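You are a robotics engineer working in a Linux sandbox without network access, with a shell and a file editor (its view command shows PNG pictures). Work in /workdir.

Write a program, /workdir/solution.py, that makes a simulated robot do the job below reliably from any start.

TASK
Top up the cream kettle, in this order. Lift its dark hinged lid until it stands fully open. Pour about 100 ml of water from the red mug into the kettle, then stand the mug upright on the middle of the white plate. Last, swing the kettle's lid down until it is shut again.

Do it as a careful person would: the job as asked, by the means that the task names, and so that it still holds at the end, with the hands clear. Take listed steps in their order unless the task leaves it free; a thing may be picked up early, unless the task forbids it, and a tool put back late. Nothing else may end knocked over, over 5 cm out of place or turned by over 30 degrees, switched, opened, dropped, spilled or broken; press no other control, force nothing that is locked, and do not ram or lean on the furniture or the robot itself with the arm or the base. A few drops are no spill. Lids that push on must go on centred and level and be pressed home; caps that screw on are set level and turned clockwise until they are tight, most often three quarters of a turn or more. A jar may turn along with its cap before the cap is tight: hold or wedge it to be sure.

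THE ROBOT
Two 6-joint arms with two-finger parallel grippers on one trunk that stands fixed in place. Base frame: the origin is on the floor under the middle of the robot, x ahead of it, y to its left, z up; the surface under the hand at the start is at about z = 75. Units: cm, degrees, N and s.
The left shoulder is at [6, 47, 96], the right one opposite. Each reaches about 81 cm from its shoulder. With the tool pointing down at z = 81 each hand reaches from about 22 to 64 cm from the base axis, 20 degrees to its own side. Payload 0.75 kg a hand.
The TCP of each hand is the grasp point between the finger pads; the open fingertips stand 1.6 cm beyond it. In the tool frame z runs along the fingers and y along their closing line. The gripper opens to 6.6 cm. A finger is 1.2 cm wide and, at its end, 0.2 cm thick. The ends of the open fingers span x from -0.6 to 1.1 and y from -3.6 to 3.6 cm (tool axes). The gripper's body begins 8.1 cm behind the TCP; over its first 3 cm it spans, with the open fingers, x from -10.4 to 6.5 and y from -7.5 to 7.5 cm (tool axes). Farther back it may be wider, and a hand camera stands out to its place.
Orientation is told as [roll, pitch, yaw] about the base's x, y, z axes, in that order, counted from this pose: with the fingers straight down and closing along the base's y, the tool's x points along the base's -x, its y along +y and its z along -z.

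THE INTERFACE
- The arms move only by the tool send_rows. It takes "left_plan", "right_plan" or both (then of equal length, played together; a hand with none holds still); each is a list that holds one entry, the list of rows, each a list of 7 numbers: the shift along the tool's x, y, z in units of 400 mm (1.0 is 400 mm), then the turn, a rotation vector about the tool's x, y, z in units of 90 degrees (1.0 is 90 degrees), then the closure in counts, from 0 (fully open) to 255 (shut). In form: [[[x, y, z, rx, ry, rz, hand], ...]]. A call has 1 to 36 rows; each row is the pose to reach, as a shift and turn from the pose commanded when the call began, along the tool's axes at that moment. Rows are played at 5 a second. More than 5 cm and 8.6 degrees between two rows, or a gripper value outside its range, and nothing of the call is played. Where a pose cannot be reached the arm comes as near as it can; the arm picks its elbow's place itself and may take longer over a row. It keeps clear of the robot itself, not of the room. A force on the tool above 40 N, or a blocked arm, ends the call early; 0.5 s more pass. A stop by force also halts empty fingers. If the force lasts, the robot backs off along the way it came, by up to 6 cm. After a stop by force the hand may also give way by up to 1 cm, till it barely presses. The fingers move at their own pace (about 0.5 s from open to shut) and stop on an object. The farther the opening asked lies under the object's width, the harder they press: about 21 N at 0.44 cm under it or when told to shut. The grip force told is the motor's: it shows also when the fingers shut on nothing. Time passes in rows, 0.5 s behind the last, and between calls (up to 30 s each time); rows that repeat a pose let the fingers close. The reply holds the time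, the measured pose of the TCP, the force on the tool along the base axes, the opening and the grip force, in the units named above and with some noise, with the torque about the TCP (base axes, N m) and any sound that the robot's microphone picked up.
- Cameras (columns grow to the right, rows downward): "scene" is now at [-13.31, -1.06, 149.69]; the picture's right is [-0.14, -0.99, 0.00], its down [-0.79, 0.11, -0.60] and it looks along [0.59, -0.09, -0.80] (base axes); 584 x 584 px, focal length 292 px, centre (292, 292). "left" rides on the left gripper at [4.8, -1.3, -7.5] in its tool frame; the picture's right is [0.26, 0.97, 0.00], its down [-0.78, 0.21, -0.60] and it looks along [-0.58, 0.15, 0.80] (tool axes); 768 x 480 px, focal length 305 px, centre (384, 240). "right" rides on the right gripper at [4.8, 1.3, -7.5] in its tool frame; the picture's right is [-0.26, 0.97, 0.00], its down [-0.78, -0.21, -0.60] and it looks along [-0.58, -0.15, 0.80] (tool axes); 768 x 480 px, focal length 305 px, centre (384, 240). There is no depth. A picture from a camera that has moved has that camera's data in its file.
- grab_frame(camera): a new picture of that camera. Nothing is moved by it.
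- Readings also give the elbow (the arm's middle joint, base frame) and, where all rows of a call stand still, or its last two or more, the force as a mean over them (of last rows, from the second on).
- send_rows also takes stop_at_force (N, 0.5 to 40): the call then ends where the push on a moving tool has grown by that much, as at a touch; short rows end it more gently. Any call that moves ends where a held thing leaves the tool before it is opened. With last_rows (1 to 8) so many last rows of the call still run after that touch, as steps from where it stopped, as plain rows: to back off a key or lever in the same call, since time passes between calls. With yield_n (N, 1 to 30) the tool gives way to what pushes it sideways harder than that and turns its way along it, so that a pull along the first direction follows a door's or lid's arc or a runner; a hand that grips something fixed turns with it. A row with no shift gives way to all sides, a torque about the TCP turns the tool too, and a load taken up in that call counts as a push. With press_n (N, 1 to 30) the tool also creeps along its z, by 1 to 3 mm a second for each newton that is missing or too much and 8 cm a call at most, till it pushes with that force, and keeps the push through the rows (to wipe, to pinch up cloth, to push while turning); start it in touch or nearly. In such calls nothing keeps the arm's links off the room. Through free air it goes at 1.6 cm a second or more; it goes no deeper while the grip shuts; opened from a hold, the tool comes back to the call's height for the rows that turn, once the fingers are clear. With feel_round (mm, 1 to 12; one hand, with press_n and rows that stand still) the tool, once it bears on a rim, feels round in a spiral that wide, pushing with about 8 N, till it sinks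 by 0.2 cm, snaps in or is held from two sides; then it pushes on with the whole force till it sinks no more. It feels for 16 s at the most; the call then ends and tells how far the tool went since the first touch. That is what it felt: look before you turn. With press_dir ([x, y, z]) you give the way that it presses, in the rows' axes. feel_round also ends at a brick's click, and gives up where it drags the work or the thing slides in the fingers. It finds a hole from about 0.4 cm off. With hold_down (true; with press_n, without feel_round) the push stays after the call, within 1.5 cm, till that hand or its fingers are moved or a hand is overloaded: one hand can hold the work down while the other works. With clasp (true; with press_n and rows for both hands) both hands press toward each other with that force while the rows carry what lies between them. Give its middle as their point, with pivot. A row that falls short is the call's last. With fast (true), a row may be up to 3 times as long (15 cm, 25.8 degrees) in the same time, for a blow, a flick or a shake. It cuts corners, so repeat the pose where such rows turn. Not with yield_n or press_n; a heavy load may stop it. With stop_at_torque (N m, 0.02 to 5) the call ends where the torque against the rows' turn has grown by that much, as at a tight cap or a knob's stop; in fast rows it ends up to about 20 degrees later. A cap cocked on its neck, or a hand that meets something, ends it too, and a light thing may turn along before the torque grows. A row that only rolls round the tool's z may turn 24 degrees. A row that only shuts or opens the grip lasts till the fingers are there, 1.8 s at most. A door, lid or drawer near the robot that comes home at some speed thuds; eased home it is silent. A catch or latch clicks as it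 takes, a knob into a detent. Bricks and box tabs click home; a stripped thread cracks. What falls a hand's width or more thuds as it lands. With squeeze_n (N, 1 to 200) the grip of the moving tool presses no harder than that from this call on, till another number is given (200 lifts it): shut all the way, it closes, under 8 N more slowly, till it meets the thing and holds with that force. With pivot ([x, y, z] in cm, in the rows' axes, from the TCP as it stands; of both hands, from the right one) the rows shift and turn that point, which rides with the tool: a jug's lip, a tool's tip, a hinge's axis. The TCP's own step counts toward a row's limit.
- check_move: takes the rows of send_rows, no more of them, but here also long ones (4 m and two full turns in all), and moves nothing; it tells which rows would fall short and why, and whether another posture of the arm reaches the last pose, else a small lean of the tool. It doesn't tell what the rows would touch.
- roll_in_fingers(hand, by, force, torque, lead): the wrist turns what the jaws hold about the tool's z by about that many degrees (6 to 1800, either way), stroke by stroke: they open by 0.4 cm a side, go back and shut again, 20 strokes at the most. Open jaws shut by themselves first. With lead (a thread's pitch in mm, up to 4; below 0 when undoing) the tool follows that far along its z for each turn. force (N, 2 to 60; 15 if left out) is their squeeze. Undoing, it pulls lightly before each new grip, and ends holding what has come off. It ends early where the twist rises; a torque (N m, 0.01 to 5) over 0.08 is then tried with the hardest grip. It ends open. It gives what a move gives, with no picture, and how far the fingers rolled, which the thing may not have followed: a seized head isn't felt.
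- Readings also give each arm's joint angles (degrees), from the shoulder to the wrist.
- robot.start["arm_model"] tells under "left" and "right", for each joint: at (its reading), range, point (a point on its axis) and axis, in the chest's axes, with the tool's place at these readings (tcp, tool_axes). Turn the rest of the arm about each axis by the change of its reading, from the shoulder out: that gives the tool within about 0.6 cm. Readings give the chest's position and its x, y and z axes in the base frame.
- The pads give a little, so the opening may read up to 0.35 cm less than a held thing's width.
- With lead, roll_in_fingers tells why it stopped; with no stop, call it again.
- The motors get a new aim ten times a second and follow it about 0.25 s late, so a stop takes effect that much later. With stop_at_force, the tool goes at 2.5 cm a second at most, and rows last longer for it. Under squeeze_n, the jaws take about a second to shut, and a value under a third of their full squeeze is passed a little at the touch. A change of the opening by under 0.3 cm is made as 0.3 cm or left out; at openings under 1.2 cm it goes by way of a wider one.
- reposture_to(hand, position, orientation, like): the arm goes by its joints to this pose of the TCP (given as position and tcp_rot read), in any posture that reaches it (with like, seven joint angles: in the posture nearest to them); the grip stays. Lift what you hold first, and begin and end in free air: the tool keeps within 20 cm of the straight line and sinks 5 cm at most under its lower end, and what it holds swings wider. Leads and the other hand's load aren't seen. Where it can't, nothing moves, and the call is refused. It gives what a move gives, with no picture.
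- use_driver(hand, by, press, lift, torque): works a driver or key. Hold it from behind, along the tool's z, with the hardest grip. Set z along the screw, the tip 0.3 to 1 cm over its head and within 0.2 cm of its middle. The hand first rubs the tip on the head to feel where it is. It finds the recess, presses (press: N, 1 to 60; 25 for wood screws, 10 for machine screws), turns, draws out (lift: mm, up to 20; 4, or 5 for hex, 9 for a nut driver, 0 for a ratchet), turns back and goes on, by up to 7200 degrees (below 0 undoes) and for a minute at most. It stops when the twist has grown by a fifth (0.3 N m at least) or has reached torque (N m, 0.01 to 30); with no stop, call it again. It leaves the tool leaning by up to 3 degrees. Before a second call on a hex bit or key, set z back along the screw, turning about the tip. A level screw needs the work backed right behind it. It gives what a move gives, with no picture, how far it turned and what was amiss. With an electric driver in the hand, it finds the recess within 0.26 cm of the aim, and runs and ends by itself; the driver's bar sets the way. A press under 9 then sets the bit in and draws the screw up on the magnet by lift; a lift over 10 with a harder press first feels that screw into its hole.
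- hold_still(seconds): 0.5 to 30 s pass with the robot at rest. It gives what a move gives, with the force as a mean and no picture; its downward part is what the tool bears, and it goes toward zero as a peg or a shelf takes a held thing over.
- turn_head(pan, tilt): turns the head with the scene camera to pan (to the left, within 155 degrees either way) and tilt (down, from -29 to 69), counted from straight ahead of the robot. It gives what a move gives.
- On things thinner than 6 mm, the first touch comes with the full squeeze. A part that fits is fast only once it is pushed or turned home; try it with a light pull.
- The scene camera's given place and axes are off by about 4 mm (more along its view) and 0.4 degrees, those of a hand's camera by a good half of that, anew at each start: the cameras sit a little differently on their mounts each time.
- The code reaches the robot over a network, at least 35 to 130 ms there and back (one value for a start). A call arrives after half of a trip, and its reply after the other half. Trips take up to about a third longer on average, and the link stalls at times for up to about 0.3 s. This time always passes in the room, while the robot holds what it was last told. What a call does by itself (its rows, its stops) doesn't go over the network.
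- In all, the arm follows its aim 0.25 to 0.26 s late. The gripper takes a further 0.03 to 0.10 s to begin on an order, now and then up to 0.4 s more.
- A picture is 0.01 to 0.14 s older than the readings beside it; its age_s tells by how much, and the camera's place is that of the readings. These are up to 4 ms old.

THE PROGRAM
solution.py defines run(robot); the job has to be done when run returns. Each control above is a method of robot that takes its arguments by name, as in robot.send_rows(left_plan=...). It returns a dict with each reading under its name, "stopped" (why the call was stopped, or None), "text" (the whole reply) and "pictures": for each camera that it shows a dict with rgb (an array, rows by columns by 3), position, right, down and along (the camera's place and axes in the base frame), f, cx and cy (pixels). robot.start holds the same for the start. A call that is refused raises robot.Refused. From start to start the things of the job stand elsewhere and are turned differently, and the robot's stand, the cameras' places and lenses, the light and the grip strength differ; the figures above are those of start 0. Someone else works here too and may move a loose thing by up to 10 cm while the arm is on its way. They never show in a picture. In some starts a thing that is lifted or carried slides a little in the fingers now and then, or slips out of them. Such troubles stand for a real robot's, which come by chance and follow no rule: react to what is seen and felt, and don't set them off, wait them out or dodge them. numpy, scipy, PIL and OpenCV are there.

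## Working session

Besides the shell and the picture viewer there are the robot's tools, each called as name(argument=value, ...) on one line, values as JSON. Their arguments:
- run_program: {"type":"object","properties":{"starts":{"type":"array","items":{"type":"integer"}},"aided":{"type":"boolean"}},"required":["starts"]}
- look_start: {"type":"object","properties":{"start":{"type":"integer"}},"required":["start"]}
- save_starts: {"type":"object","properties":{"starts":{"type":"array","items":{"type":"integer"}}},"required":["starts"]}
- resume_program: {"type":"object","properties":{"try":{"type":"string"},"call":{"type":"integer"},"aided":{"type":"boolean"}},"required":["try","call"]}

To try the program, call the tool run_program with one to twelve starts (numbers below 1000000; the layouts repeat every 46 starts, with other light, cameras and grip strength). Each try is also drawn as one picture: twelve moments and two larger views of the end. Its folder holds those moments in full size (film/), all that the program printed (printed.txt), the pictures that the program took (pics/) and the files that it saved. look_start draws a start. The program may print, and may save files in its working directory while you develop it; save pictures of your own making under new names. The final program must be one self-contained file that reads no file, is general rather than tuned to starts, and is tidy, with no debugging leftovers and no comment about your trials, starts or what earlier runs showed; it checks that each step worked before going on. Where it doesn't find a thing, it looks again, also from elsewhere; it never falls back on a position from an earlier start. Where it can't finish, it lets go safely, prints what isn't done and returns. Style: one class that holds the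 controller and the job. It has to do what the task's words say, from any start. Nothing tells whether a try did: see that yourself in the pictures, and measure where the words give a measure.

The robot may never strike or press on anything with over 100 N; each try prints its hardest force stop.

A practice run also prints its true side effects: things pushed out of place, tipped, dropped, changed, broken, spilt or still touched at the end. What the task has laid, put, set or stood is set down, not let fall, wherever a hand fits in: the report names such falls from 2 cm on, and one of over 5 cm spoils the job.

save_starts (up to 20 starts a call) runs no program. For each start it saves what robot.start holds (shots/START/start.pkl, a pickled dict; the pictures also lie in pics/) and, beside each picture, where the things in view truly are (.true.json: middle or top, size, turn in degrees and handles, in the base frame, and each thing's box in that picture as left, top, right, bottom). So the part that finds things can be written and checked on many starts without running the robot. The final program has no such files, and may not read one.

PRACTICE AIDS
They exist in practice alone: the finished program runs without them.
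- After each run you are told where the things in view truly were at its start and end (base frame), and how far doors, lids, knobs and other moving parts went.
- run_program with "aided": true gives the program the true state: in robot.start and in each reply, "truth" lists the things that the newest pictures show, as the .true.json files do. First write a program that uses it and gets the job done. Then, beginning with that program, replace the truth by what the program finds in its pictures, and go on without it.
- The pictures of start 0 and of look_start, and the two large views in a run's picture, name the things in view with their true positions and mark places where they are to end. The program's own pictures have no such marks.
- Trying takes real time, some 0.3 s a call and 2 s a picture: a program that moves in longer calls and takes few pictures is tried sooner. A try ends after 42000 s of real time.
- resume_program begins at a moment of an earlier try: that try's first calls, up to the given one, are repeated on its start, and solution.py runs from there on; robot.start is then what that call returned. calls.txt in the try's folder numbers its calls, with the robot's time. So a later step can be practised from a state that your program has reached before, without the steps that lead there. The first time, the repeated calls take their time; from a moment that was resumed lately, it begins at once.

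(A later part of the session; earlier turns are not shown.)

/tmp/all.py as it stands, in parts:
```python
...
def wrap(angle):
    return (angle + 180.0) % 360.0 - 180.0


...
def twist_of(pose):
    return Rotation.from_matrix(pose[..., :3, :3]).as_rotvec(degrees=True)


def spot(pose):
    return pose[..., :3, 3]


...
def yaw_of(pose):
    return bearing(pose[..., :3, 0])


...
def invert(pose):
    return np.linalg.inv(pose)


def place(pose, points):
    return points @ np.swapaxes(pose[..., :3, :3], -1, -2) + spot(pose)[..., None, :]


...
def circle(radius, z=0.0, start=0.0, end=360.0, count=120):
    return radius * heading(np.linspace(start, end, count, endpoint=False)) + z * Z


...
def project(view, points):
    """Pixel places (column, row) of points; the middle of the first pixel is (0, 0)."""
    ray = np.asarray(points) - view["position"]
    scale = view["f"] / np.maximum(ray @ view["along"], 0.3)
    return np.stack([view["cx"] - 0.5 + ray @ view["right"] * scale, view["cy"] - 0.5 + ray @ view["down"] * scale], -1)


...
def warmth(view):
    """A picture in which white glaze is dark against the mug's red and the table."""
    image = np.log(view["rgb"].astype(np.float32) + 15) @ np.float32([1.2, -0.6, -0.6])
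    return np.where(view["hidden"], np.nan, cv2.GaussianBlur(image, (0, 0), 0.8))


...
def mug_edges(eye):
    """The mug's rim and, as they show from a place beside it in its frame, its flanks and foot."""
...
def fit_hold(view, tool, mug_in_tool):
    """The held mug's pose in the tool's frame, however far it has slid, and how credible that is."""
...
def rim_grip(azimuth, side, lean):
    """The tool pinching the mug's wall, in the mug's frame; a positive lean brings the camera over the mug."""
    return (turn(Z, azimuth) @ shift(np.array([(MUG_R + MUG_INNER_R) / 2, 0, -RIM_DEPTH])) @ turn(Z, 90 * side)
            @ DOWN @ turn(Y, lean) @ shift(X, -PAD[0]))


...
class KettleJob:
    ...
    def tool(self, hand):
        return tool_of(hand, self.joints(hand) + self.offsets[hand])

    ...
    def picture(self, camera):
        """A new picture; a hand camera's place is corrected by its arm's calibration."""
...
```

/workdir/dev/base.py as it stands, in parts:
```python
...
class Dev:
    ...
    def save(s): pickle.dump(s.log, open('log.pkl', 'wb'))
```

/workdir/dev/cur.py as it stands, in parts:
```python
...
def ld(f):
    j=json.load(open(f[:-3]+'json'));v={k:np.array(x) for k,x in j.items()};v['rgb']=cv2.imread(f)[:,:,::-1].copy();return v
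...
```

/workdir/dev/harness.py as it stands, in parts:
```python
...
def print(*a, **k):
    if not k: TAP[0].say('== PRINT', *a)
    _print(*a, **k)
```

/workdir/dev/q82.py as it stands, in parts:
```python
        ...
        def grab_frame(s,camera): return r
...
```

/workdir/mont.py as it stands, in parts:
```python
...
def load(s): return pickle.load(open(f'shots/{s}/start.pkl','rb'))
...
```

run_program(starts=[772,773,777,781,746,737,740,750,756,764,775,779])

```text
start 772: the program ran to its end; ended at 639 s after 220 calls; force stops 0; side effects: none; picture: runs/066_start772/film.png
truly, at the start (base frame, cm): kettle lid middle [53.2, 20.1, 94.9], turned to -0.0 degrees (shut 0.0, open 82.0); mug middle [30.4, -4.2, 79.7], turned 131.0 degrees; kettle middle [50.5, 21.0, 84.8], turned 162.0 degrees; side plate middle [32.1, -27.6, 76.1], turned 94.0 degrees
truly, at the end (base frame, cm): kettle lid middle [53.5, 20.3, 94.9], turned to -0.0 degrees (shut 0.0, open 82.0); mug middle [30.8, -26.6, 80.2], turned 148.0 degrees; kettle middle [50.9, 21.5, 84.8], turned 158.0 degrees; side plate middle [32.1, -27.6, 76.1], turned 94.0 degrees; lid middle [57.0, 42.0, 85.3], turned -80.0 degrees; teaspoon middle [35.0, 70.0, 75.7], turned -90.0 degrees; choc spread jar middle [57.0, 42.0, 80.5], turned -80.0 degrees
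truly, parts that move: kettle lid turns from 0 (shut) to 82 (open) degrees: -0 at the start, -0 to 82 on the way, -0 at the end; kettle switch turns from 0 (shut) to 14 (open) degrees: -0 at the start, -0 to -0 on the way, 0 at the end; kitchen scale tare button slides from 0 (shut) to 2 (open) mm: -0 at the start, -0 to -0 on the way, -0 at the end
poured about 102 ml
done

start 773: the program ran to its end; ended at 853 s after 255 calls; force stops 0; side effects: none; picture: runs/066_start773/film.png
truly, at the start (base frame, cm): kettle lid middle [53.6, 25.4, 94.9], turned to -0.0 degrees (shut 0.0, open 82.0); mug middle [32.4, 5.4, 79.7], turned -88.0 degrees; kettle middle [51.1, 26.7, 84.8], turned 154.0 degrees; side plate middle [32.5, -19.6, 76.1], turned 96.0 degrees; kettle switch middle [53.1, 36.4, 77.2], turned to -0.0 degrees (shut 0.0, open 14.0)
truly, at the end (base frame, cm): kettle lid middle [53.7, 24.9, 94.9], turned to -0.0 degrees (shut 0.0, open 82.0); mug middle [32.6, -21.4, 80.2], turned -91.0 degrees; kettle middle [51.2, 26.1, 84.8], turned 157.0 degrees; side plate middle [32.5, -19.6, 76.1], turned 96.0 degrees; lid middle [57.0, 52.0, 85.3], turned -80.0 degrees; choc spread jar middle [57.0, 52.0, 80.5], turned -80.0 degrees; teaspoon middle [35.0, 80.0, 75.7], turned -90.0 degrees
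truly, parts that move: kettle lid turns from 0 (shut) to 82 (open) degrees: -0 at the start, -0 to 82 on the way, -0 at the end; kettle switch turns from 0 (shut) to 14 (open) degrees: -0 at the start, -0 to -0 on the way, 0 at the end; kitchen scale tare button slides from 0 (shut) to 2 (open) mm: -0 at the start, -0 to -0 on the way, -0 at the end
trouble: the left arm was stopped: stopped in row 11 (left hand): the held thing left the tool; the commanded pose is now the measured one
poured about 104 ml
done

start 777: the program ran to its end; ended at 635 s after 215 calls; force stops 0; side effects: none; picture: runs/066_start777/film.png
truly, at the start (base frame, cm): kettle lid middle [27.3, 40.2, 94.9], turned to -0.0 degrees (shut 0.0, open 82.0); mug middle [37.9, 2.9, 79.7], turned -85.0 degrees; kettle middle [29.0, 38.0, 84.8], turned -50.0 degrees; side plate middle [53.0, -10.1, 76.1], turned 46.0 degrees; kettle switch middle [23.1, 30.0, 77.2], turned to -0.0 degrees (shut 0.0, open 14.0); mug middle [44.3, 53.2, 79.8], turned 25.0 degrees
truly, at the end (base frame, cm): kettle lid middle [27.3, 40.1, 94.9], turned to -0.0 degrees (shut 0.0, open 82.0); mug middle [53.3, -11.8, 80.2], turned -93.0 degrees; kettle middle [29.0, 37.9, 84.8], turned -51.0 degrees; side plate middle [53.0, -10.1, 76.1], turned 46.0 degrees; salt drum lid middle [39.6, 68.6, 92.8], turned -20.0 degrees; lid middle [25.2, 70.8, 85.3], turned -29.0 degrees; salt drum middle [39.6, 68.6, 84.0], turned -20.0 degrees; mug middle [44.3, 53.2, 79.8], turned 25.0 degrees; choc spread jar middle [25.2, 70.8, 80.5], turned -29.0 degrees; chocolate-smeared mug middle [59.2, 60.4, 79.8], turned 6.0 degrees
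truly, parts that move: kettle lid turns from 0 (shut) to 82 (open) degrees: -0 at the start, -0 to 82 on the way, -0 at the end; kettle switch turns from 0 (shut) to 14 (open) degrees: -0 at the start, -0 to -0 on the way, 0 at the end; kitchen scale tare button slides from 0 (shut) to 2 (open) mm: -0 at the start, -0 to -0 on the way, -0 at the end
poured about 106 ml
done

start 781: the program ran to its end; ended at 756 s after 249 calls; force stops 0; side effects: mug tipped; spilled 9 ml or g; something was spilt; picture: runs/066_start781/film.png
truly, at the start (base frame, cm): kettle lid middle [52.9, 18.4, 94.9], turned to -0.0 degrees (shut 0.0, open 82.0); mug middle [29.9, -14.5, 79.7], turned 156.0 degrees; kettle middle [50.3, 19.5, 84.8], turned 158.0 degrees; side plate middle [30.8, -39.7, 76.1], turned 8.0 degrees; teaspoon middle [35.0, 65.0, 75.7], turned -90.0 degrees
truly, at the end (base frame, cm): kettle lid middle [48.9, 20.5, 100.6], turned to 82.0 degrees (shut 0.0, open 82.0); mug middle [38.2, -12.0, 78.1], turned -140.0 degrees; kettle middle [50.9, 19.7, 84.8], turned 154.0 degrees; side plate middle [30.8, -39.7, 76.1], turned 8.0 degrees; teaspoon middle [35.0, 65.0, 75.7], turned -90.0 degrees; lid middle [57.0, 37.0, 85.3], turned -80.0 degrees; dial middle [55.0, 74.5, 79.8], turned to 0.0 degrees (shut 0.0, open 355.0)
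truly, parts that move: kettle lid turns from 0 (shut) to 82 (open) degrees: -0 at the start, -0 to 82 on the way, 82 at the end; dial turns from 0 (shut) to 355 (open) degrees: 0 at the start, 0 to 0 on the way, 0 at the end; kettle switch turns from 0 (shut) to 14 (open) degrees: -0 at the start, -0 to -0 on the way, 0 at the end; kitchen scale tare button slides from 0 (shut) to 2 (open) mm: -0 at the start, -0 to -0 on the way, -0 at the end
poured about 99 ml
trouble: the mug doesn't sit well in the fingers
trouble: the right arm was stopped: stopped in row 9 (right hand): the held thing left the tool; the commanded pose is now the measured one
trouble: can't see the mug
trouble: can't see the mug
trouble: can't see the mug
trouble: can't see the mug
not done: stand the mug on the plate, shut the lid

start 746: the program ran to its end; ended at 1520 s after 440 calls; force stops 1, the hardest at 40 N; side effects: none; picture: runs/066_start746/film.png
truly, at the start (base frame, cm): kettle lid middle [61.9, 18.9, 94.9], turned to -0.0 degrees (shut 0.0, open 82.0); mug middle [37.5, -3.7, 79.7], turned -166.0 degrees; kettle middle [59.1, 18.6, 84.8], turned -173.0 degrees; side plate middle [33.9, -23.0, 76.1], turned -89.0 degrees
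truly, at the end (base frame, cm): kettle lid middle [61.7, 19.2, 94.9], turned to -0.0 degrees (shut 0.0, open 82.0); mug middle [31.9, -22.6, 80.2], turned 165.0 degrees; kettle middle [58.9, 19.1, 84.8], turned -178.0 degrees; side plate middle [33.9, -23.0, 76.1], turned -89.0 degrees; lid middle [62.0, 47.0, 85.3], turned -80.0 degrees; teaspoon middle [40.0, 75.0, 75.7], turned -90.0 degrees
truly, parts that move: kettle lid turns from 0 (shut) to 82 (open) degrees: -0 at the start, -0 to 82 on the way, -0 at the end; kettle switch turns from 0 (shut) to 14 (open) degrees: -0 at the start, -0 to -0 on the way, 0 at the end; kitchen scale tare button slides from 0 (shut) to 2 (open) mm: -0 at the start, -0 to -0 on the way, -0 at the end
trouble: no arm reaches well enough to pour
trouble: no arm reaches well enough to pour
trouble: the left arm was stopped: stopped in row 4 (left hand): the force on the tool passed its limit at 40 N (the readings are from after the stop); the commanded pose is now the measured one
trouble: no arm reaches well enough to pour
poured about 99 ml
done

start 737: the program ran to its end; ended at 706 s after 232 calls; force stops 0; side effects: none; picture: runs/066_start737/film.png
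truly, at the start (base frame, cm): kettle lid middle [44.7, 11.1, 94.9], turned to -0.0 degrees (shut 0.0, open 82.0); mug middle [33.0, -14.5, 79.7], turned -7.0 degrees; kettle middle [47.1, 9.6, 84.8], turned -30.0 degrees; side plate middle [33.6, -40.1, 76.1], turned -79.0 degrees; kettle switch middle [44.3, 0.1, 77.2], turned to -0.0 degrees (shut 0.0, open 14.0)
truly, at the end (base frame, cm): kettle lid middle [44.7, 11.0, 94.9], turned to -0.0 degrees (shut 0.0, open 82.0); mug middle [35.4, -40.1, 80.2], turned -2.0 degrees; kettle middle [47.1, 9.6, 84.8], turned -30.0 degrees; side plate middle [33.6, -40.1, 76.1], turned -79.0 degrees; teaspoon middle [35.0, 60.0, 75.7], turned -90.0 degrees; dial middle [55.0, 69.5, 79.8], turned to 0.0 degrees (shut 0.0, open 355.0); lid middle [57.0, 32.0, 85.3], turned -80.0 degrees; kitchen timer middle [55.0, 69.5, 76.7], turned -75.0 degrees
truly, parts that move: kettle lid turns from 0 (shut) to 82 (open) degrees: -0 at the start, -0 to 82 on the way, -0 at the end; kettle switch turns from 0 (shut) to 14 (open) degrees: -0 at the start, -0 to -0 on the way, 0 at the end; dial turns from 0 (shut) to 355 (open) degrees: 0 at the start, 0 to 0 on the way, 0 at the end; kitchen scale tare button slides from 0 (shut) to 2 (open) mm: -0 at the start, -0 to -0 on the way, -0 at the end
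poured about 99 ml
done

start 740: the program ran to its end; ended at 744 s after 248 calls; force stops 0; side effects: none; picture: runs/066_start740/film.png
truly, at the start (base frame, cm): kettle lid middle [60.3, 23.7, 94.9], turned to -0.0 degrees (shut 0.0, open 82.0); mug middle [39.9, -8.9, 79.7], turned -147.0 degrees; kettle middle [60.6, 26.5, 84.8], turned 85.0 degrees; side plate middle [36.4, -31.3, 76.1], turned 162.0 degrees; teaspoon middle [40.0, 75.0, 75.7], turned -90.0 degrees
truly, at the end (base frame, cm): kettle lid middle [60.0, 23.8, 94.9], turned to -0.0 degrees (shut 0.0, open 82.0); mug middle [35.0, -32.6, 80.2], turned -137.0 degrees; kettle middle [60.1, 26.6, 84.8], turned 89.0 degrees; side plate middle [36.4, -31.3, 76.1], turned 162.0 degrees; lid middle [62.0, 47.0, 85.3], turned -80.0 degrees; teaspoon middle [40.0, 75.0, 75.7], turned -90.0 degrees
truly, parts that move: kettle lid turns from 0 (shut) to 82 (open) degrees: -0 at the start, -0 to 82 on the way, -0 at the end; kitchen scale tare button slides from 0 (shut) to 2 (open) mm: -0 at the start, -0 to -0 on the way, -0 at the end; kettle switch turns from 0 (shut) to 14 (open) degrees: -0 at the start, -0 to -0 on the way, -0 at the end
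poured about 97 ml
done

start 750: the program ran to its end; ended at 769 s after 235 calls; force stops 0; side effects: none; picture: runs/066_start750/film.png
truly, at the start (base frame, cm): kettle lid middle [53.3, 25.5, 94.9], turned to -0.0 degrees (shut 0.0, open 82.0); mug middle [39.6, 4.6, 79.7], turned 73.0 degrees; kettle middle [53.7, 28.3, 84.8], turned 84.0 degrees; side plate middle [37.8, -29.5, 76.1], turned -140.0 degrees; teaspoon middle [40.0, 75.0, 75.7], turned -90.0 degrees
truly, at the end (base frame, cm): kettle lid middle [53.1, 26.3, 94.9], turned to -0.0 degrees (shut 0.0, open 82.0); mug middle [38.5, -27.4, 80.2], turned 75.0 degrees; kettle middle [53.1, 29.1, 84.8], turned 91.0 degrees; side plate middle [37.8, -29.5, 76.1], turned -140.0 degrees; lid middle [62.0, 47.0, 85.3], turned -80.0 degrees; teaspoon middle [40.0, 75.0, 75.7], turned -90.0 degrees
truly, parts that move: kettle lid turns from 0 (shut) to 82 (open) degrees: -0 at the start, -0 to 82 on the way, -0 at the end; kettle switch turns from 0 (shut) to 14 (open) degrees: -0 at the start, -0 to -0 on the way, 0 at the end; kitchen scale tare button slides from 0 (shut) to 2 (open) mm: -0 at the start, -0 to -0 on the way, -0 at the end
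poured about 94 ml
done

start 756: the program ran to its end; ended at 782 s after 240 calls; force stops 0; side effects: none; picture: runs/066_start756/film.png
truly, at the start (base frame, cm): kettle lid middle [49.3, 8.6, 94.9], turned to -0.0 degrees (shut 0.0, open 82.0); mug middle [34.1, -10.2, 79.7], turned -78.0 degrees; kettle middle [50.5, 11.2, 84.8], turned 65.0 degrees; side plate middle [33.6, -44.2, 76.1], turned -124.0 degrees
truly, at the end (base frame, cm): kettle lid middle [49.1, 9.2, 94.9], turned to -0.0 degrees (shut 0.0, open 82.0); mug middle [32.3, -42.4, 80.2], turned 124.0 degrees; kettle middle [50.2, 11.8, 84.8], turned 69.0 degrees; side plate middle [33.6, -44.2, 76.1], turned -124.0 degrees; teaspoon middle [35.0, 60.0, 75.7], turned -90.0 degrees; dial middle [55.0, 69.5, 79.8], turned to 0.0 degrees (shut 0.0, open 355.0); lid middle [57.0, 32.0, 85.3], turned -80.0 degrees; kitchen timer middle [55.0, 69.5, 76.7], turned -75.0 degrees
truly, parts that move: kettle lid turns from 0 (shut) to 82 (open) degrees: -0 at the start, -0 to 82 on the way, -0 at the end; dial turns from 0 (shut) to 355 (open) degrees: 0 at the start, 0 to 0 on the way, 0 at the end; kettle switch turns from 0 (shut) to 14 (open) degrees: -0 at the start, -0 to -0 on the way, 0 at the end; kitchen scale tare button slides from 0 (shut) to 2 (open) mm: -0 at the start, -0 to -0 on the way, -0 at the end
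poured about 105 ml
done

start 764: the program ran to its end; ended at 592 s after 215 calls; force stops 0; side effects: none; picture: runs/066_start764/film.png
truly, at the start (base frame, cm): kettle lid middle [54.5, 34.9, 94.9], turned to -0.0 degrees (shut 0.0, open 82.0); mug middle [41.8, 7.1, 79.7], turned 80.0 degrees; kettle middle [57.3, 34.2, 84.8], turned -13.0 degrees; side plate middle [37.6, -13.9, 76.1], turned 159.0 degrees
truly, at the end (base frame, cm): kettle lid middle [54.6, 34.9, 94.9], turned to -0.0 degrees (shut 0.0, open 82.0); mug middle [37.9, -12.6, 80.2], turned 77.0 degrees; kettle middle [57.3, 34.2, 84.8], turned -13.0 degrees; side plate middle [37.6, -13.9, 76.1], turned 159.0 degrees; lid middle [62.0, 57.0, 85.3], turned -80.0 degrees; choc spread jar middle [62.0, 57.0, 80.5], turned -80.0 degrees
truly, parts that move: kettle lid turns from 0 (shut) to 82 (open) degrees: -0 at the start, -0 to 82 on the way, -0 at the end; kettle switch turns from 0 (shut) to 14 (open) degrees: -0 at the start, -0 to -0 on the way, 0 at the end; kitchen scale tare button slides from 0 (shut) to 2 (open) mm: -0 at the start, -0 to -0 on the way, -0 at the end; dial turns from 0 (shut) to 355 (open) degrees: 0 at the start, 0 to 0 on the way, 0 at the end
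poured about 101 ml
done

start 775: the program ran to its end; ended at 725 s after 236 calls; force stops 0; side effects: none; picture: runs/066_start775/film.png
truly, at the start (base frame, cm): kettle lid middle [40.9, 17.8, 94.9], turned to -0.0 degrees (shut 0.0, open 82.0); mug middle [25.2, -13.2, 79.7], turned 179.0 degrees; kettle middle [43.0, 19.7, 84.8], turned 43.0 degrees; side plate middle [31.1, -32.0, 76.1], turned -100.0 degrees
truly, at the end (base frame, cm): kettle lid middle [41.8, 17.9, 94.9], turned to -0.0 degrees (shut 0.0, open 82.0); mug middle [29.6, -30.5, 80.2], turned 132.0 degrees; kettle middle [43.4, 20.2, 84.8], turned 56.0 degrees; side plate middle [31.1, -32.0, 76.1], turned -100.0 degrees; lid middle [52.0, 42.0, 85.3], turned -80.0 degrees; teaspoon middle [30.0, 70.0, 75.7], turned -90.0 degrees; choc spread jar middle [52.0, 42.0, 80.5], turned -80.0 degrees; dial middle [50.0, 79.5, 79.8], turned to 0.0 degrees (shut 0.0, open 355.0)
truly, parts that move: kettle lid turns from 0 (shut) to 82 (open) degrees: -0 at the start, -0 to 82 on the way, -0 at the end; kitchen scale tare button slides from 0 (shut) to 2 (open) mm: -0 at the start, -0 to -0 on the way, -0 at the end; kettle switch turns from 0 (shut) to 14 (open) degrees: -0 at the start, -0 to -0 on the way, 0 at the end; dial turns from 0 (shut) to 355 (open) degrees: 0 at the start, 0 to 0 on the way, 0 at the end
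poured about 103 ml
done

start 779: the program ran to its end; ended at 658 s after 224 calls; force stops 0; side effects: none; picture: runs/066_start779/film.png
truly, at the start (base frame, cm): kettle lid middle [46.1, 9.9, 94.9], turned to -0.0 degrees (shut 0.0, open 82.0); mug middle [34.1, -12.7, 79.7], turned 16.0 degrees; kettle middle [48.9, 9.7, 84.8], turned -4.0 degrees; side plate middle [30.9, -45.5, 76.1], turned 81.0 degrees; lid middle [52.0, 32.0, 85.3], turned -80.0 degrees
truly, at the end (base frame, cm): kettle lid middle [46.1, 9.9, 94.9], turned to -0.0 degrees (shut 0.0, open 82.0); mug middle [30.6, -43.4, 80.2], turned 111.0 degrees; kettle middle [48.9, 9.6, 84.8], turned -3.0 degrees; side plate middle [30.9, -45.5, 76.1], turned 81.0 degrees; teaspoon middle [30.0, 60.0, 75.7], turned -90.0 degrees; dial middle [50.0, 69.5, 79.8], turned to 0.0 degrees (shut 0.0, open 355.0); lid middle [52.0, 32.0, 85.3], turned -80.0 degrees; kitchen timer middle [50.0, 69.5, 76.7], turned -75.0 degrees
truly, parts that move: kettle lid turns from 0 (shut) to 82 (open) degrees: -0 at the start, -0 to 82 on the way, -0 at the end; dial turns from 0 (shut) to 355 (open) degrees: 0 at the start, 0 to 0 on the way, 0 at the end; kettle switch turns from 0 (shut) to 14 (open) degrees: -0 at the start, -0 to -0 on the way, 0 at the end; kitchen scale tare button slides from 0 (shut) to 2 (open) mm: -0 at the start, -0 to -0 on the way, -0 at the end
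poured about 104 ml
done
```

View /workdir/runs/066_start781/film.png

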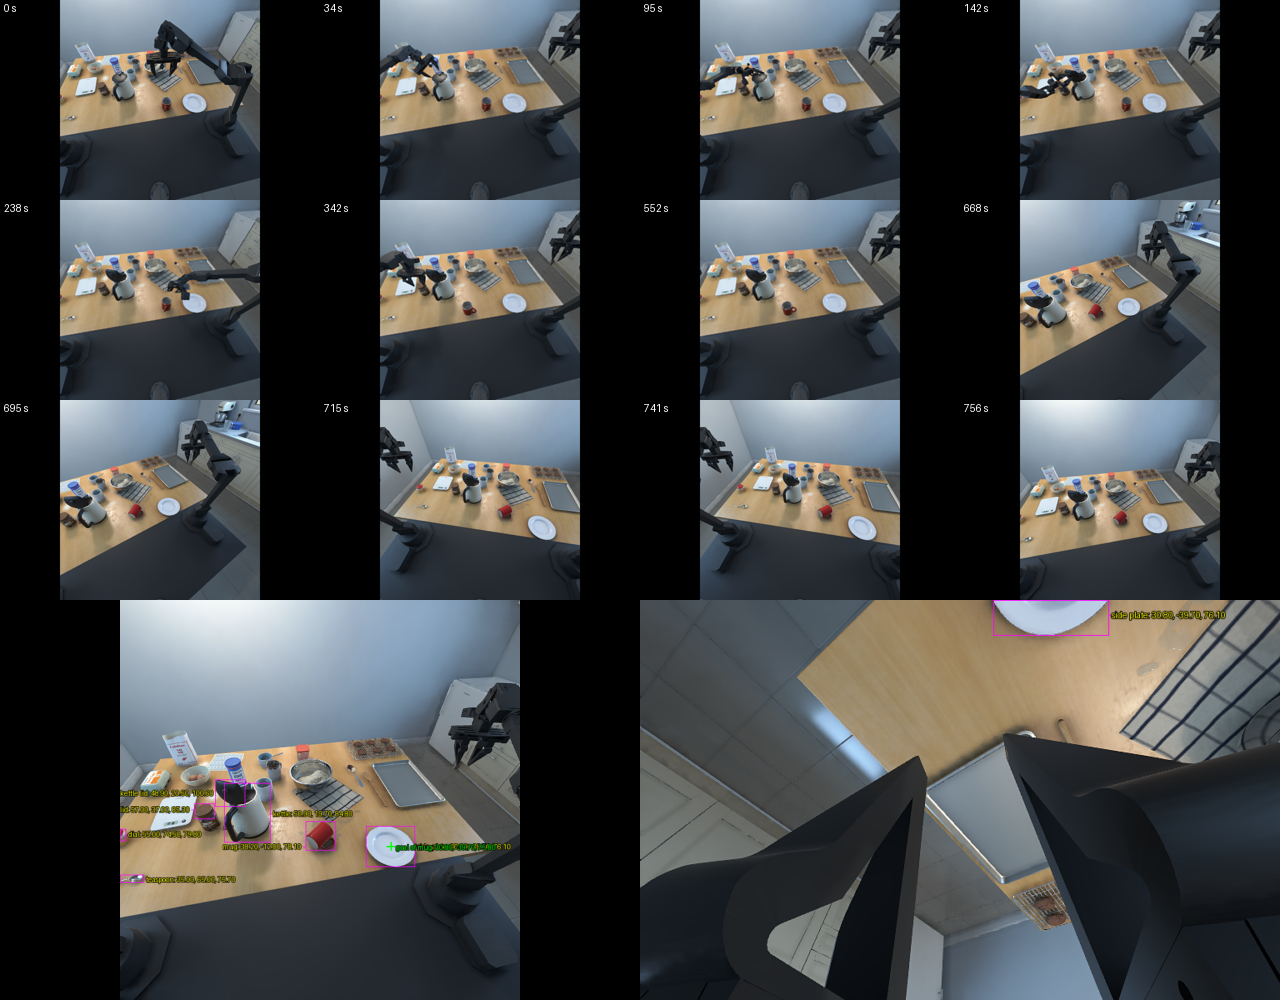

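```bash
cd /workdir; tail -45 runs/066_start781/calls.txt | cut -c1-260; ls runs/066_start781/pics | tail -50 | tr '\n' ' '
```

```text
205 615.4 s send_rows
206 615.4 s grab_frame
207 615.8 s grab_frame
208 620.5 s send_rows
209 620.7 s grab_frame
210 623.5 s send_rows
211 623.6 s grab_frame
212 626.6 s send_rows
213 628.4 s send_rows
214 630.6 s send_rows
215 633.0 s send_rows
216 635.0 s send_rows
217 635.1 s grab_frame
218 642.3 s send_rows
219 645.3 s send_rows
220 647.7 s send_rows
221 654.1 s send_rows
222 654.2 s grab_frame
223 660.8 s turn_head
224 660.9 s grab_frame
225 668.0 s turn_head
226 668.0 s grab_frame
227 675.0 s turn_head
228 675.1 s grab_frame
229 680.3 s grab_frame
230 687.2 s turn_head
231 687.2 s grab_frame
232 694.7 s turn_head
233 694.8 s grab_frame
234 702.3 s turn_head
235 702.4 s grab_frame
236 707.6 s grab_frame
237 714.4 s turn_head
238 714.5 s grab_frame
239 721.7 s turn_head
240 721.8 s grab_frame
241 728.8 s turn_head
242 728.9 s grab_frame
243 734.0 s grab_frame
244 740.6 s turn_head
245 740.7 s grab_frame
246 748.2 s turn_head
247 748.3 s grab_frame
248 755.5 s turn_head
249 755.6 s grab_frame
234_right.json 234_right.png 235_right.json 235_right.png 241_scene.json 241_scene.png 242_right.json 242_right.png 244_right.json 244_right.png 245_right.json 245_right.png 247_right.json 247_right.png 249_right.json 249_right.png 255_right.json 255_right.png 261_scene.json 261_scene.png 263_scene.json 263_scene.png 265_scene.json 265_scene.png 267_scene.json 267_scene.png 268_scene.json 268_scene.png 270_scene.json 270_scene.png 272_scene.json 272_scene.png 274_scene.json 274_scene.png 275_scene.json 275_scene.png 277_scene.json 277_scene.png 279_scene.json 279_scene.png 281_scene.json 281_scene.png 282_scene.json 282_scene.png 284_scene.json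 284_scene.png 286_scene.json 286_scene.png 288_scene.json 288_scene.png 
```

```bash
cd /workdir; python - <<'E'
from PIL import Image
n=['245_right','247_right','249_right','255_right']
im=Image.new('RGB',(1536,960))
for i,k in enumerate(n): im.paste(Image.open(f'runs/066_start781/pics/{k}.png'),((i%2)*768,(i//2)*480))
im.save('/tmp/a.png')
E
sed -n 195,222p runs/066_start781/calls.txt | tr '\n' ';'; ls runs/066_start781 runs/066_start781/film; cat dev/res.py; cat dev/mk.sh; cat dev/full.py
```

```text
195 586.2 s send_rows;196 586.3 s grab_frame;197 587.0 s grab_frame;198 589.4 s send_rows;199 592.2 s send_rows;200 595.1 s send_rows;201 597.5 s send_rows;202 604.5 s send_rows;203 604.6 s grab_frame;204 610.5 s grab_frame;205 615.4 s send_rows;206 615.4 s grab_frame;207 615.8 s grab_frame;208 620.5 s send_rows;209 620.7 s grab_frame;210 623.5 s send_rows;211 623.6 s grab_frame;212 626.6 s send_rows;213 628.4 s send_rows;214 630.6 s send_rows;215 633.0 s send_rows;216 635.0 s send_rows;217 635.1 s grab_frame;218 642.3 s send_rows;219 645.3 s send_rows;220 647.7 s send_rows;221 654.1 s send_rows;222 654.2 s grab_frame;runs/066_start781:
calls.txt
film
film.png
pics
printed.txt
solution.py

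runs/066_start781/film:
00_0s.png
01_34s.png
02_95s.png
03_142s.png
04_238s.png
05_342s.png
06_552s.png
07_668s.png
08_695s.png
09_715s.png
10_741s.png
11_756s.png
# res.py RUN CALL body.py : builds solution.py that resumes with the job state of that call
import sys,pickle,glob,base64,numpy as np
run,call,body=sys.argv[1],int(sys.argv[2]),sys.argv[3]
L=pickle.load(open(f'/workdir/runs/{run}/log.pkl','rb'))
J=dict(L[call][1]['job']);N=L[min(call+1,len(L)-1)][1]['job']
for k in ('commanded','things','mug_in_tool','lid_angle','offsets','camera_shift','calibrated'): J[k]=N[k]
J.pop('holder')
op={'left':6.6,'right':6.6};worker=None
for t,r in L[1:call+1]:
    for h in op:
        if h+'_plan' in r['args']: op[h]=6.6*(1-r['args'][h+'_plan'][0][-1][6]/255);worker=h
J['opening']=op;J['worker']=worker
T={}
for t,r in L[:call+1]:
    for x in r.get('truth') or []:
        if x['name']=='mug' and x['size'][1]!=7.8: continue
        T[x['name']]=x
last=[r for t,r in L[:call+1] if 'left_position' in r][-1]
R={k:v for k,v in last.items() if k not in('pictures','job','args','truth')}
def lit(v):
    if isinstance(v,np.ndarray): return f'np.array({v.tolist()})'
    if isinstance(v,dict): return '{'+','.join(f'{k!r}:{lit(x)}' for k,x in v.items())+'}'
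    if isinstance(v,np.floating): return repr(float(v))
    return repr(v)
src=''.join(open(f).read() for f in sorted(glob.glob('/workdir/src/[a-g]_*.py'))+['harness.py','full.py',body])
src+=f'''
STATE={lit(J)}
def _make(tap):
    tap.T={{**{T!r},**tap.T}}
    tap.start={{**{lit(R)},**tap.start}}
    j=Dev(tap);j.__dict__.update(STATE);return j
def run(robot): dev_run(robot,_make,body)
'''
open('/workdir/solution.py','w').write(src);compile(src,'s','exec')
#!/bin/bash
# mk.sh experiment.py -> solution.py
cd /workdir; cat src/[a-g]_*.py dev/harness.py dev/$1 > solution.py; python3 -c "import ast;ast.parse(open('/workdir/solution.py').read())"
def run(robot): dev_run(robot, Dev, lambda j, tap: j.run())
```

View /tmp/a.png

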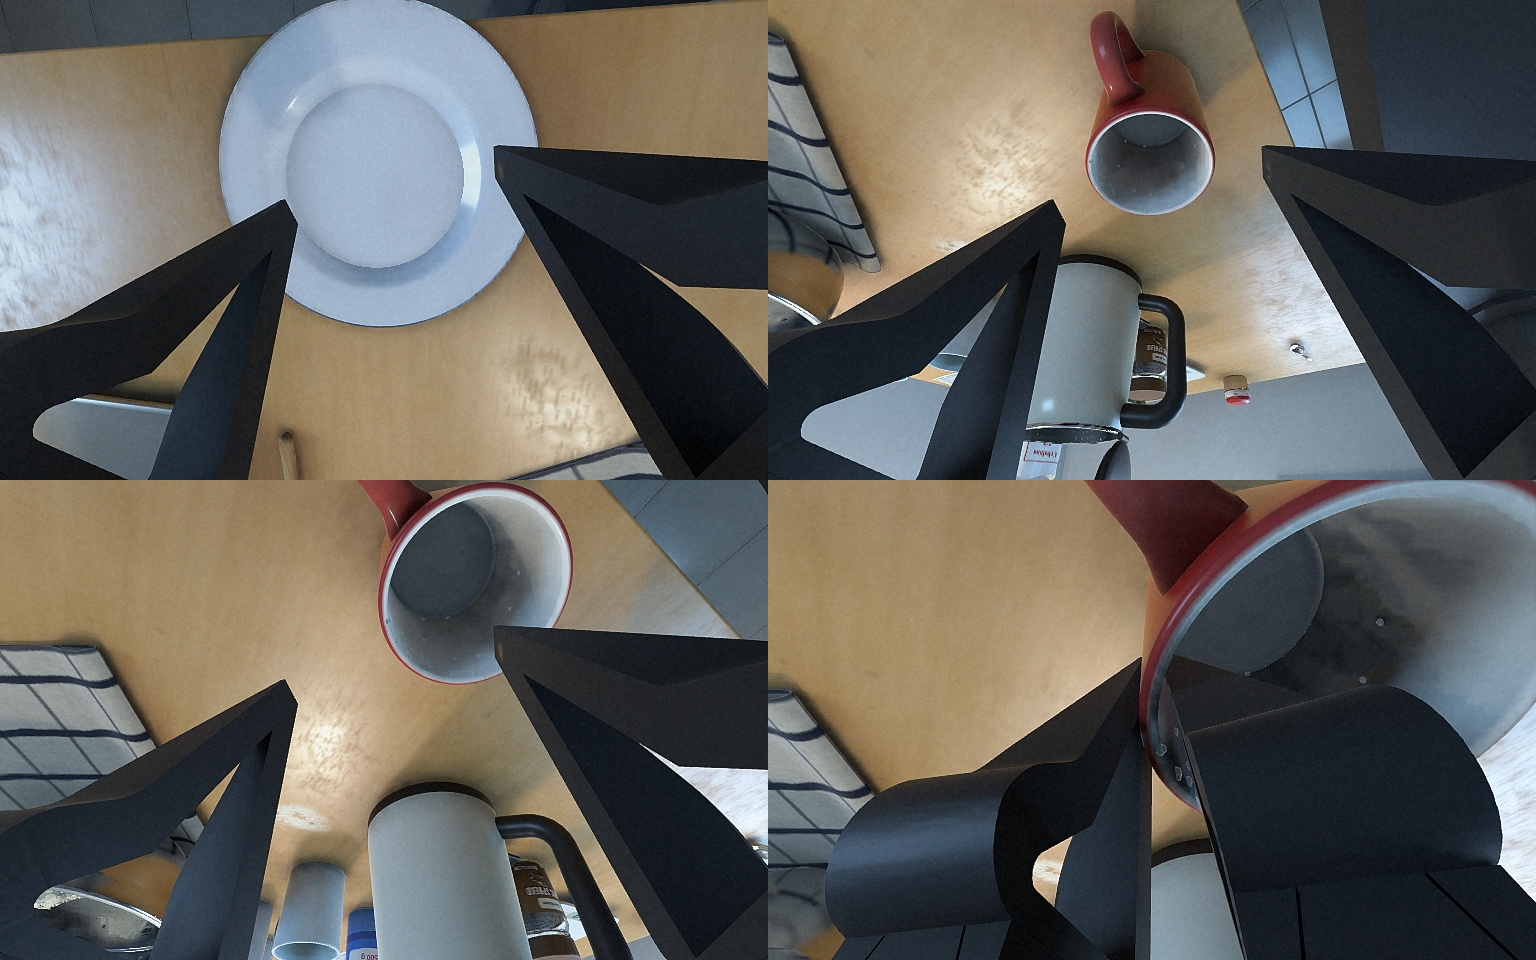

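```bash
cd /workdir; cat dev/harness.py; cat dev/cur.py; cat runs/066_start781/pics/255_right.json; cat > solution.py <<'E'
import pickle
def run(robot):
    s=robot.start
    r=robot.grab_frame(camera='right')
    h=robot.hold_still(seconds=0.5)
    pickle.dump((s,r,h),open('state.pkl','wb'))
    print({k:v for k,v in h.items() if k.startswith('right')})
    print([t for t in r.get('truth') if t['name']=='mug'])
    for i in range(4):
        h=robot.hold_still(seconds=2)
        r=robot.grab_frame(camera='right')
        print(h['time_s'],h['right_gripper_width'],[t for t in r.get('truth') if t['name']=='mug'])
E
```

```text
import pickle, sys, time, traceback
np.set_printoptions(precision=2, suppress=True, linewidth=220)
class Tap:
    """Wraps the robot: logs every call with the truth."""
    def __init__(s, robot):
        s.r = robot; s.start = robot.start; s.Refused = robot.Refused; s.log = []; s.T = {}; s.f = open('dev.txt', 'w'); s.n = 0; s.np = 0; s.job = None
        s.take(robot.start, 'start')
    def take(s, rep, tag):
        for t in rep.get('truth') or []:
            if t['name'] == 'mug' and abs(t['size'][1] - 7.8) > .05: continue
            s.T[t['name']] = t
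        rep = dict(rep)
        if s.job is not None:
            j = s.job; rep['job'] = dict(things={k: v.copy() for k, v in j.things.items()}, mug_in_tool=j.mug_in_tool, holder=j.holder, lid_angle=j.lid_angle, offsets=dict(j.offsets), camera_shift=dict(j.camera_shift), calibrated=set(j.calibrated), commanded=dict(j.commanded), aimed=dict(j.aimed))
        s.log.append((tag, rep))
    def say(s, *a): print(*a, file=s.f)
    def truth(s):
        T = s.T
        if not all(k in T for k in ('kettle lid', 'kettle', 'mug')): return ''
        return f"| lid {T['kettle lid']['now']} K {T['kettle']['centre']} {T['kettle']['yaw']} {T['kettle']['tilt']} M {T['mug']['centre']} {T['mug']['yaw']} {T['mug']['tilt']}".replace(', ', ',')
    def __getattr__(s, name):
        def call(**kw):
            st = [f.name for f in traceback.extract_stack()[:-1]]
            st = [n for n in st[st.index('dev_run') + 1:] if n not in ('send', '<genexpr>', '<lambda>', 'picture', 'run', 'attempt')]
            tag = '>'.join(st[-3:])
            rep = getattr(s.r, name)(**kw); s.n += 1; s.take(rep, tag); s.log[-1][1]['args'] = kw
            if name == 'grab_frame':
                s.say(s.n, tag, 'PIC', s.np, kw['camera']); s.np += 1
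            else:
                s.np += len(rep.get('pictures') or {})
                h = 'right' if 'right_plan' in kw else 'left' if 'left_plan' in kw else (s.job and s.job.holder) or 'left'
                ex = {k: v for k, v in rep.items() if not k.startswith(('left', 'right', 'chest', 'head')) and k not in ('text', 'truth', 'pictures', 'time_s', 'stops so far') and v is not None}
                err = np.array(rep[h + '_position']) - spot(s.job.aimed[h])
                s.say(s.n, tag, h[0], 't', rep['time_s'], np.round(rep[h + '_position'], 1), 'e', np.round(err, 1), 'F', np.round(rep[h + '_force']).astype(int), 'w', rep[h + '_gripper_width'], s.truth(), ex or '')
            return rep
        return call
    def true(s, name):
        T = s.T
        if name == 'mug': return upright(np.r_[(T['mug']['centre'] - 1.9 * heading(T['mug']['yaw']))[:2], T['mug']['centre'][2] + 4.75], T['mug']['yaw'])
        if name == 'kettle': return upright(np.r_[(T['kettle']['centre'] - 2.8 * heading(T['kettle']['yaw']))[:2], 94.6], T['kettle']['yaw'])
        return shift(np.r_[T['side plate']['centre'][:2], 77.2])
def dev_run(robot, make, body):
    tap = Tap(robot); TAP[:] = [tap]; t0 = time.process_time()
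    try:
        job = make(tap); tap.job = job; body(job, tap)
    except Exception:
        tap.say(traceback.format_exc()); print(traceback.format_exc()[-200:])
    finally:
        tap.say('cpu', time.process_time() - t0); tap.f.close()
        P = [p for _, r in tap.log for p in (r.get('pictures') or {}).values()]
        for i in range(0, len(P), 30): pickle.dump([p.pop('rgb') for p in P[i:i + 30]], open('rgb%02d.pkl' % (i // 30), 'wb'))
        pickle.dump(tap.log, open('log.pkl', 'wb'))
def fmt(p): return f'{spot(p)} {twist_of(p)}'

class Dev(KettleJob):
    holder = property(lambda s: s.worker if s.mug_in_tool is not None else None)
    def sighting(s, hand, name, view):
        LAST.clear(); p = super().sighting(hand, name, view); t = s.robot
        t.say('     sight', name, None if p is None else (f'{spot(p) - spot(t.true(name))} {twist_of(p @ invert(t.true(name))).round(1)}' if t.T else spot(p)), 'share %.2f' % max(LAST)); return p
    def calibrate(s, hand):
        if hand in s.calibrated: return
        super().calibrate(hand); s.robot.say('== CAL', hand, s.offsets[hand], s.camera_shift[hand])
    def see_hold(s):
        LAST.clear()
        try: v = super().see_hold()
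        finally:
            t = s.robot; m = s.held_mug()
            t.say('== hold', spot(invert(s.mug_in_tool))[2].round(1), np.degrees(np.arcsin(s.mug_in_tool[:2, 2])).round(1), 'w', s.width(s.worker), 'tilt %.1f' % tilt_of(m), 'sh %.2f' % max(LAST),
              *((t.T['mug']['tilt'], 'err', (place(m, np.array([[1.9, 0, -4.75]]))[0] - t.T['mug']['centre']).round(1)) if t.T else ()))
        return v
    def gauge(s, hand):
        DEP.clear(); v = super().gauge(hand); s.robot.say('== gauge %.0f' % v, np.array(DEP)); return v
    def survey(s):
        super().survey(); s.robot.say('== survey lid', s.lid_angle, *[f'{k} {spot(v).round(1)} {yaw_of(v):.0f} q{FOUND[k]["quality"]:.2f}' for k, v in s.things.items() if k in FOUND])
    def confirm(s, name):
        BARE.clear()
        try: super().confirm(name)
        finally: s.robot.say('== confirm', name, np.array(BARE))
LAST, DEP, BARE, FOUND, TAP = [], [], [], {}, []
def _spy(name, note):
    f = globals()[name]
    def g(*a, **k):
        r = f(*a, **k); note(r, *a); return r
    globals()[name] = g
_spy('fit_edges', lambda r, *a: LAST.append(r[1])); _spy('water_depth', lambda r, *a: DEP.append(r)); _spy('bare_share', lambda r, *a: BARE.append(r)); _spy('find_things', lambda r, *a: FOUND.update(r))
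_spy('best_plan', lambda r, plans, why: TAP[0].say('== plan', why, '%.1f' % min(p[0] for p in plans), *[getattr(x, '__name__', x) for x in r if np.ndim(x) < 2]))
_print = print
def print(*a, **k):
    if not k: TAP[0].say('== PRINT', *a)
    _print(*a, **k)
import glob,json,cv2,pickle,sys,os,numpy as np,vt
np.set_printoptions(precision=2,suppress=True,linewidth=200)
exec(''.join(open(f).read() for f in sorted(glob.glob('/workdir/src/[a-g]_*.py'))))
def ld(f):
    j=json.load(open(f[:-3]+'json'));v={k:np.array(x) for k,x in j.items()};v['rgb']=cv2.imread(f)[:,:,::-1].copy();return v
def layout(s):
    T={}
    for c in ['scene','left','right']:
        for t in json.load(open(f'/workdir/shots/{s}/pics/000_{c}.true.json'))['things']:
            if t['name']=='mug' and t['size'][1]!=7.8: t['name']='mug2'
            T.setdefault(t['name'],t)
    return T
def things(s):
    T=layout(s);k,m=T['kettle'],T['mug']
    return dict(kettle=upright(np.r_[(k['centre']-2.8*heading(k['yaw']))[:2],94.6],k['yaw']),mug=upright(np.r_[(m['centre']-1.9*heading(m['yaw']))[:2],84.5],m['yaw']),plate=shift(np.r_[T['side plate']['centre'][:2],77.2]))
{"position": [29.01, -5.06, 91.78], "right": [-0.581, 0.8139, 0.0019], "down": [0.6676, 0.4753, 0.5732], "along": [0.4656, 0.3343, -0.8195], "f": 304.7, "cx": 384.0, "cy": 240.0, "age_s": 0.073}
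```

resume_program(try="066_start781", call=216, aided=true)

```text
start 781: the program ran to its end; ended at 647 s after 10 calls; force stops 0; side effects: mug is still touched; picture: runs/067_start781/film.png
truly, at the start (base frame, cm): kettle lid middle [52.9, 18.4, 94.9], turned to -0.0 degrees (shut 0.0, open 82.0); mug middle [29.9, -14.5, 79.7], turned 156.0 degrees; kettle middle [50.3, 19.5, 84.8], turned 158.0 degrees; side plate middle [30.8, -39.7, 76.1], turned 8.0 degrees; teaspoon middle [35.0, 65.0, 75.7], turned -90.0 degrees
truly, at the end (base frame, cm): kettle lid middle [48.9, 20.5, 100.6], turned to 82.0 degrees (shut 0.0, open 82.0); mug middle [29.4, -1.1, 81.7], turned -104.0 degrees; kettle middle [50.9, 19.7, 84.8], turned 154.0 degrees; side plate middle [30.8, -39.7, 76.1], turned 8.0 degrees; kettle switch middle [52.9, 29.4, 77.2], turned to 0.0 degrees (shut 0.0, open 14.0); teaspoon middle [35.0, 65.0, 75.7], turned -90.0 degrees; lid middle [57.0, 37.0, 85.3], turned -80.0 degrees; checked tea towel middle [67.9, -20.7, 75.2], its own corners [[62.0, -39.5, 75.1], [61.9, -39.4, 75.3], [87.4, -23.5, 75.3], [87.5, -23.6, 75.1]], 51% lying open; mug middle [73.9, 11.3, 79.8], turned -20.0 degrees; dial middle [55.0, 74.5, 79.8], turned to 0.0 degrees (shut 0.0, open 355.0)
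truly, parts that move: kettle lid turns from 0 (shut) to 82 (open) degrees: -0 at the start, -0 to 82 on the way, 82 at the end; dial turns from 0 (shut) to 355 (open) degrees: 0 at the start, 0 to 0 on the way, 0 at the end; kettle switch turns from 0 (shut) to 14 (open) degrees: -0 at the start, -0 to -0 on the way, 0 at the end; kitchen scale tare button slides from 0 (shut) to 2 (open) mm: -0 at the start, -0 to -0 on the way, -0 at the end
{'right_position': [32.77, -2.32, 84.11], 'right_tcp_rot': [0.5, 1.6, 50.3], 'right_force': [0.9, -0.3, -12.8], 'right_mean force': [0.45, -0.31, -12.15], 'right_moment': [0.36, -0.25, 0.0], 'right_gripper_width': 0.46, 'right_grip_force': 21.7, 'right_joint angles': [58.8, 41.8, 0.0, 68.3, 0.8, 71.4, 8.2], 'right_elbow': [18.7, -26.1, 114.42]}
[{'name': 'mug', 'centre': [29.4, -1.2, 81.8], 'size': [11.6, 7.8, 9.5], 'yaw': -102.0, 'tilt': 0, 'foot_top_z': [77.0, 86.6], 'handles': [[28.2, -6.4, 82.6]]}, {'name': 'mug', 'centre': [73.9, 11.3, 79.8], 'size': [11.0, 8.4, 9.7], 'yaw': -20.0, 'tilt': 0, 'foot_top_z': [75.0, 84.7], 'handles': [[78.8, 9.5, 80.7]]}]
638.7 0.46 [{'name': 'mug', 'centre': [29.4, -1.1, 81.7], 'size': [11.6, 7.8, 9.5], 'yaw': -104.0, 'tilt': 1, 'foot_top_z': [76.9, 86.5], 'handles': [[28.1, -6.3, 82.6]]}, {'name': 'mug', 'centre': [73.9, 11.3, 79.8], 'size': [11.0, 8.4, 9.7], 'yaw': -20.0, 'tilt': 0, 'foot_top_z': [75.0, 84.7], 'handles': [[78.8, 9.5, 80.7]]}]
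641.4 0.43 [{'name': 'mug', 'centre': [29.4, -1.1, 81.7], 'size': [11.6, 7.8, 9.5], 'yaw': -104.0, 'tilt': 1, 'foot_top_z': [76.9, 86.5], 'handles': [[28.1, -6.3, 82.6]]}, {'name': 'mug', 'centre': [73.9, 11.3, 79.8], 'size': [11.0, 8.4, 9.7], 'yaw': -20.0, 'tilt': 0, 'foot_top_z': [75.0, 84.7], 'handles': [[78.8, 9.5, 80.7]]}]
644.0 0.43 [{'name': 'mug', 'centre': [29.4, -1.1, 81.7], 'size': [11.6, 7.8, 9.5], 'yaw': -104.0, 'tilt': 1, 'foot_top_z': [76.9, 86.5], 'handles': [[28.1, -6.3, 82.6]]}, {'name': 'mug', 'centre': [73.9, 11.3, 79.8], 'size': [11.0, 8.4, 9.7], 'yaw': -20.0, 'tilt': 0, 'foot_top_z': [75.0, 84.7], 'handles': [[78.8, 9.5, 80.7]]}]
646.7 0.43 [{'name': 'mug', 'centre': [29.4, -1.1, 81.7], 'size': [11.6, 7.8, 9.5], 'yaw': -104.0, 'tilt': 1, 'foot_top_z': [76.9, 86.5], 'handles': [[28.1, -6.3, 82.6]]}, {'name': 'mug', 'centre': [73.9, 11.3, 79.8], 'size': [11.0, 8.4, 9.7], 'yaw': -20.0, 'tilt': 0, 'foot_top_z': [75.0, 84.7], 'handles': [[78.8, 9.5, 80.7]]}]
```

```bash
cd /workdir/dev; cat > q90.py <<'E'
from cur import *
s,r,h=pickle.load(open('/workdir/runs/067_start781/state.pkl','rb'))
v=ld('/workdir/runs/066_start781/pics/255_right.png')
class R: 
    start=h
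    def grab_frame(s,camera): return {'pictures':{camera:v}}
j=KettleJob(R()); view=j.picture('right'); tool=j.tool('right')
fe=fit_edges
def fit_edges(*a,**k):
    r=fe(*a,**k); print('   fit',r[1].round(2)); return r
import cur; cur.fit_edges=fit_edges
for side in (-1,1):
    g=rim_grip(60,side,0); m=tool@invert(g)
    print(side,spot(m),yaw_of(m))
    if abs(wrap(yaw_of(m)+102))<30:
        mi=invert(g)
        b,sh=fit_hold(view,tool,mi)
        print(sh,spot(invert(b)),twist_of(b@invert(mi)))
        img=view['rgb'].copy()
        for mm,c in((mi,(0,255,0)),(b,(255,255,0))):
            e=mug_edges(spot(invert(tool@mm)@view['pose']))
            for p in project(view,place(tool@mm,e[:,:3])): cv2.circle(img,tuple(int(x) for x in p),1,c,-1)
        w=warmth(view); w=np.nan_to_num(np.clip(w*200+100,0,255)).astype(np.uint8)
        cv2.imwrite('/tmp/a.png',np.hstack([img[:,:,::-1],np.dstack([w]*3)]))
E
python q90.py
```

```text
-1 [35.5  -4.77 86.18] 80.30523915535994
1 [29.89 -0.11 86.25] -99.69476084464006
   fit 0.67
   fit 0.65
   fit 0.66
   fit 0.45
   fit 0.68
   fit 0.46
   fit 0.7
   fit 0.69
   fit 0.67
   fit 0.53
   fit 0.35
   fit 0.53
   fit 0.67
   fit 0.58
   fit 0.67
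   fit 0.25
   fit 0.13
   fit 0.55
   fit 0.67
   fit 0.68
   fit 0.69
   fit 0.52
   fit 0.66
   fit 0.33
   fit 0.28
0.6981390795924447 [ 1.88  3.35 -2.75] [ 0.55 -1.02 -3.31]
```

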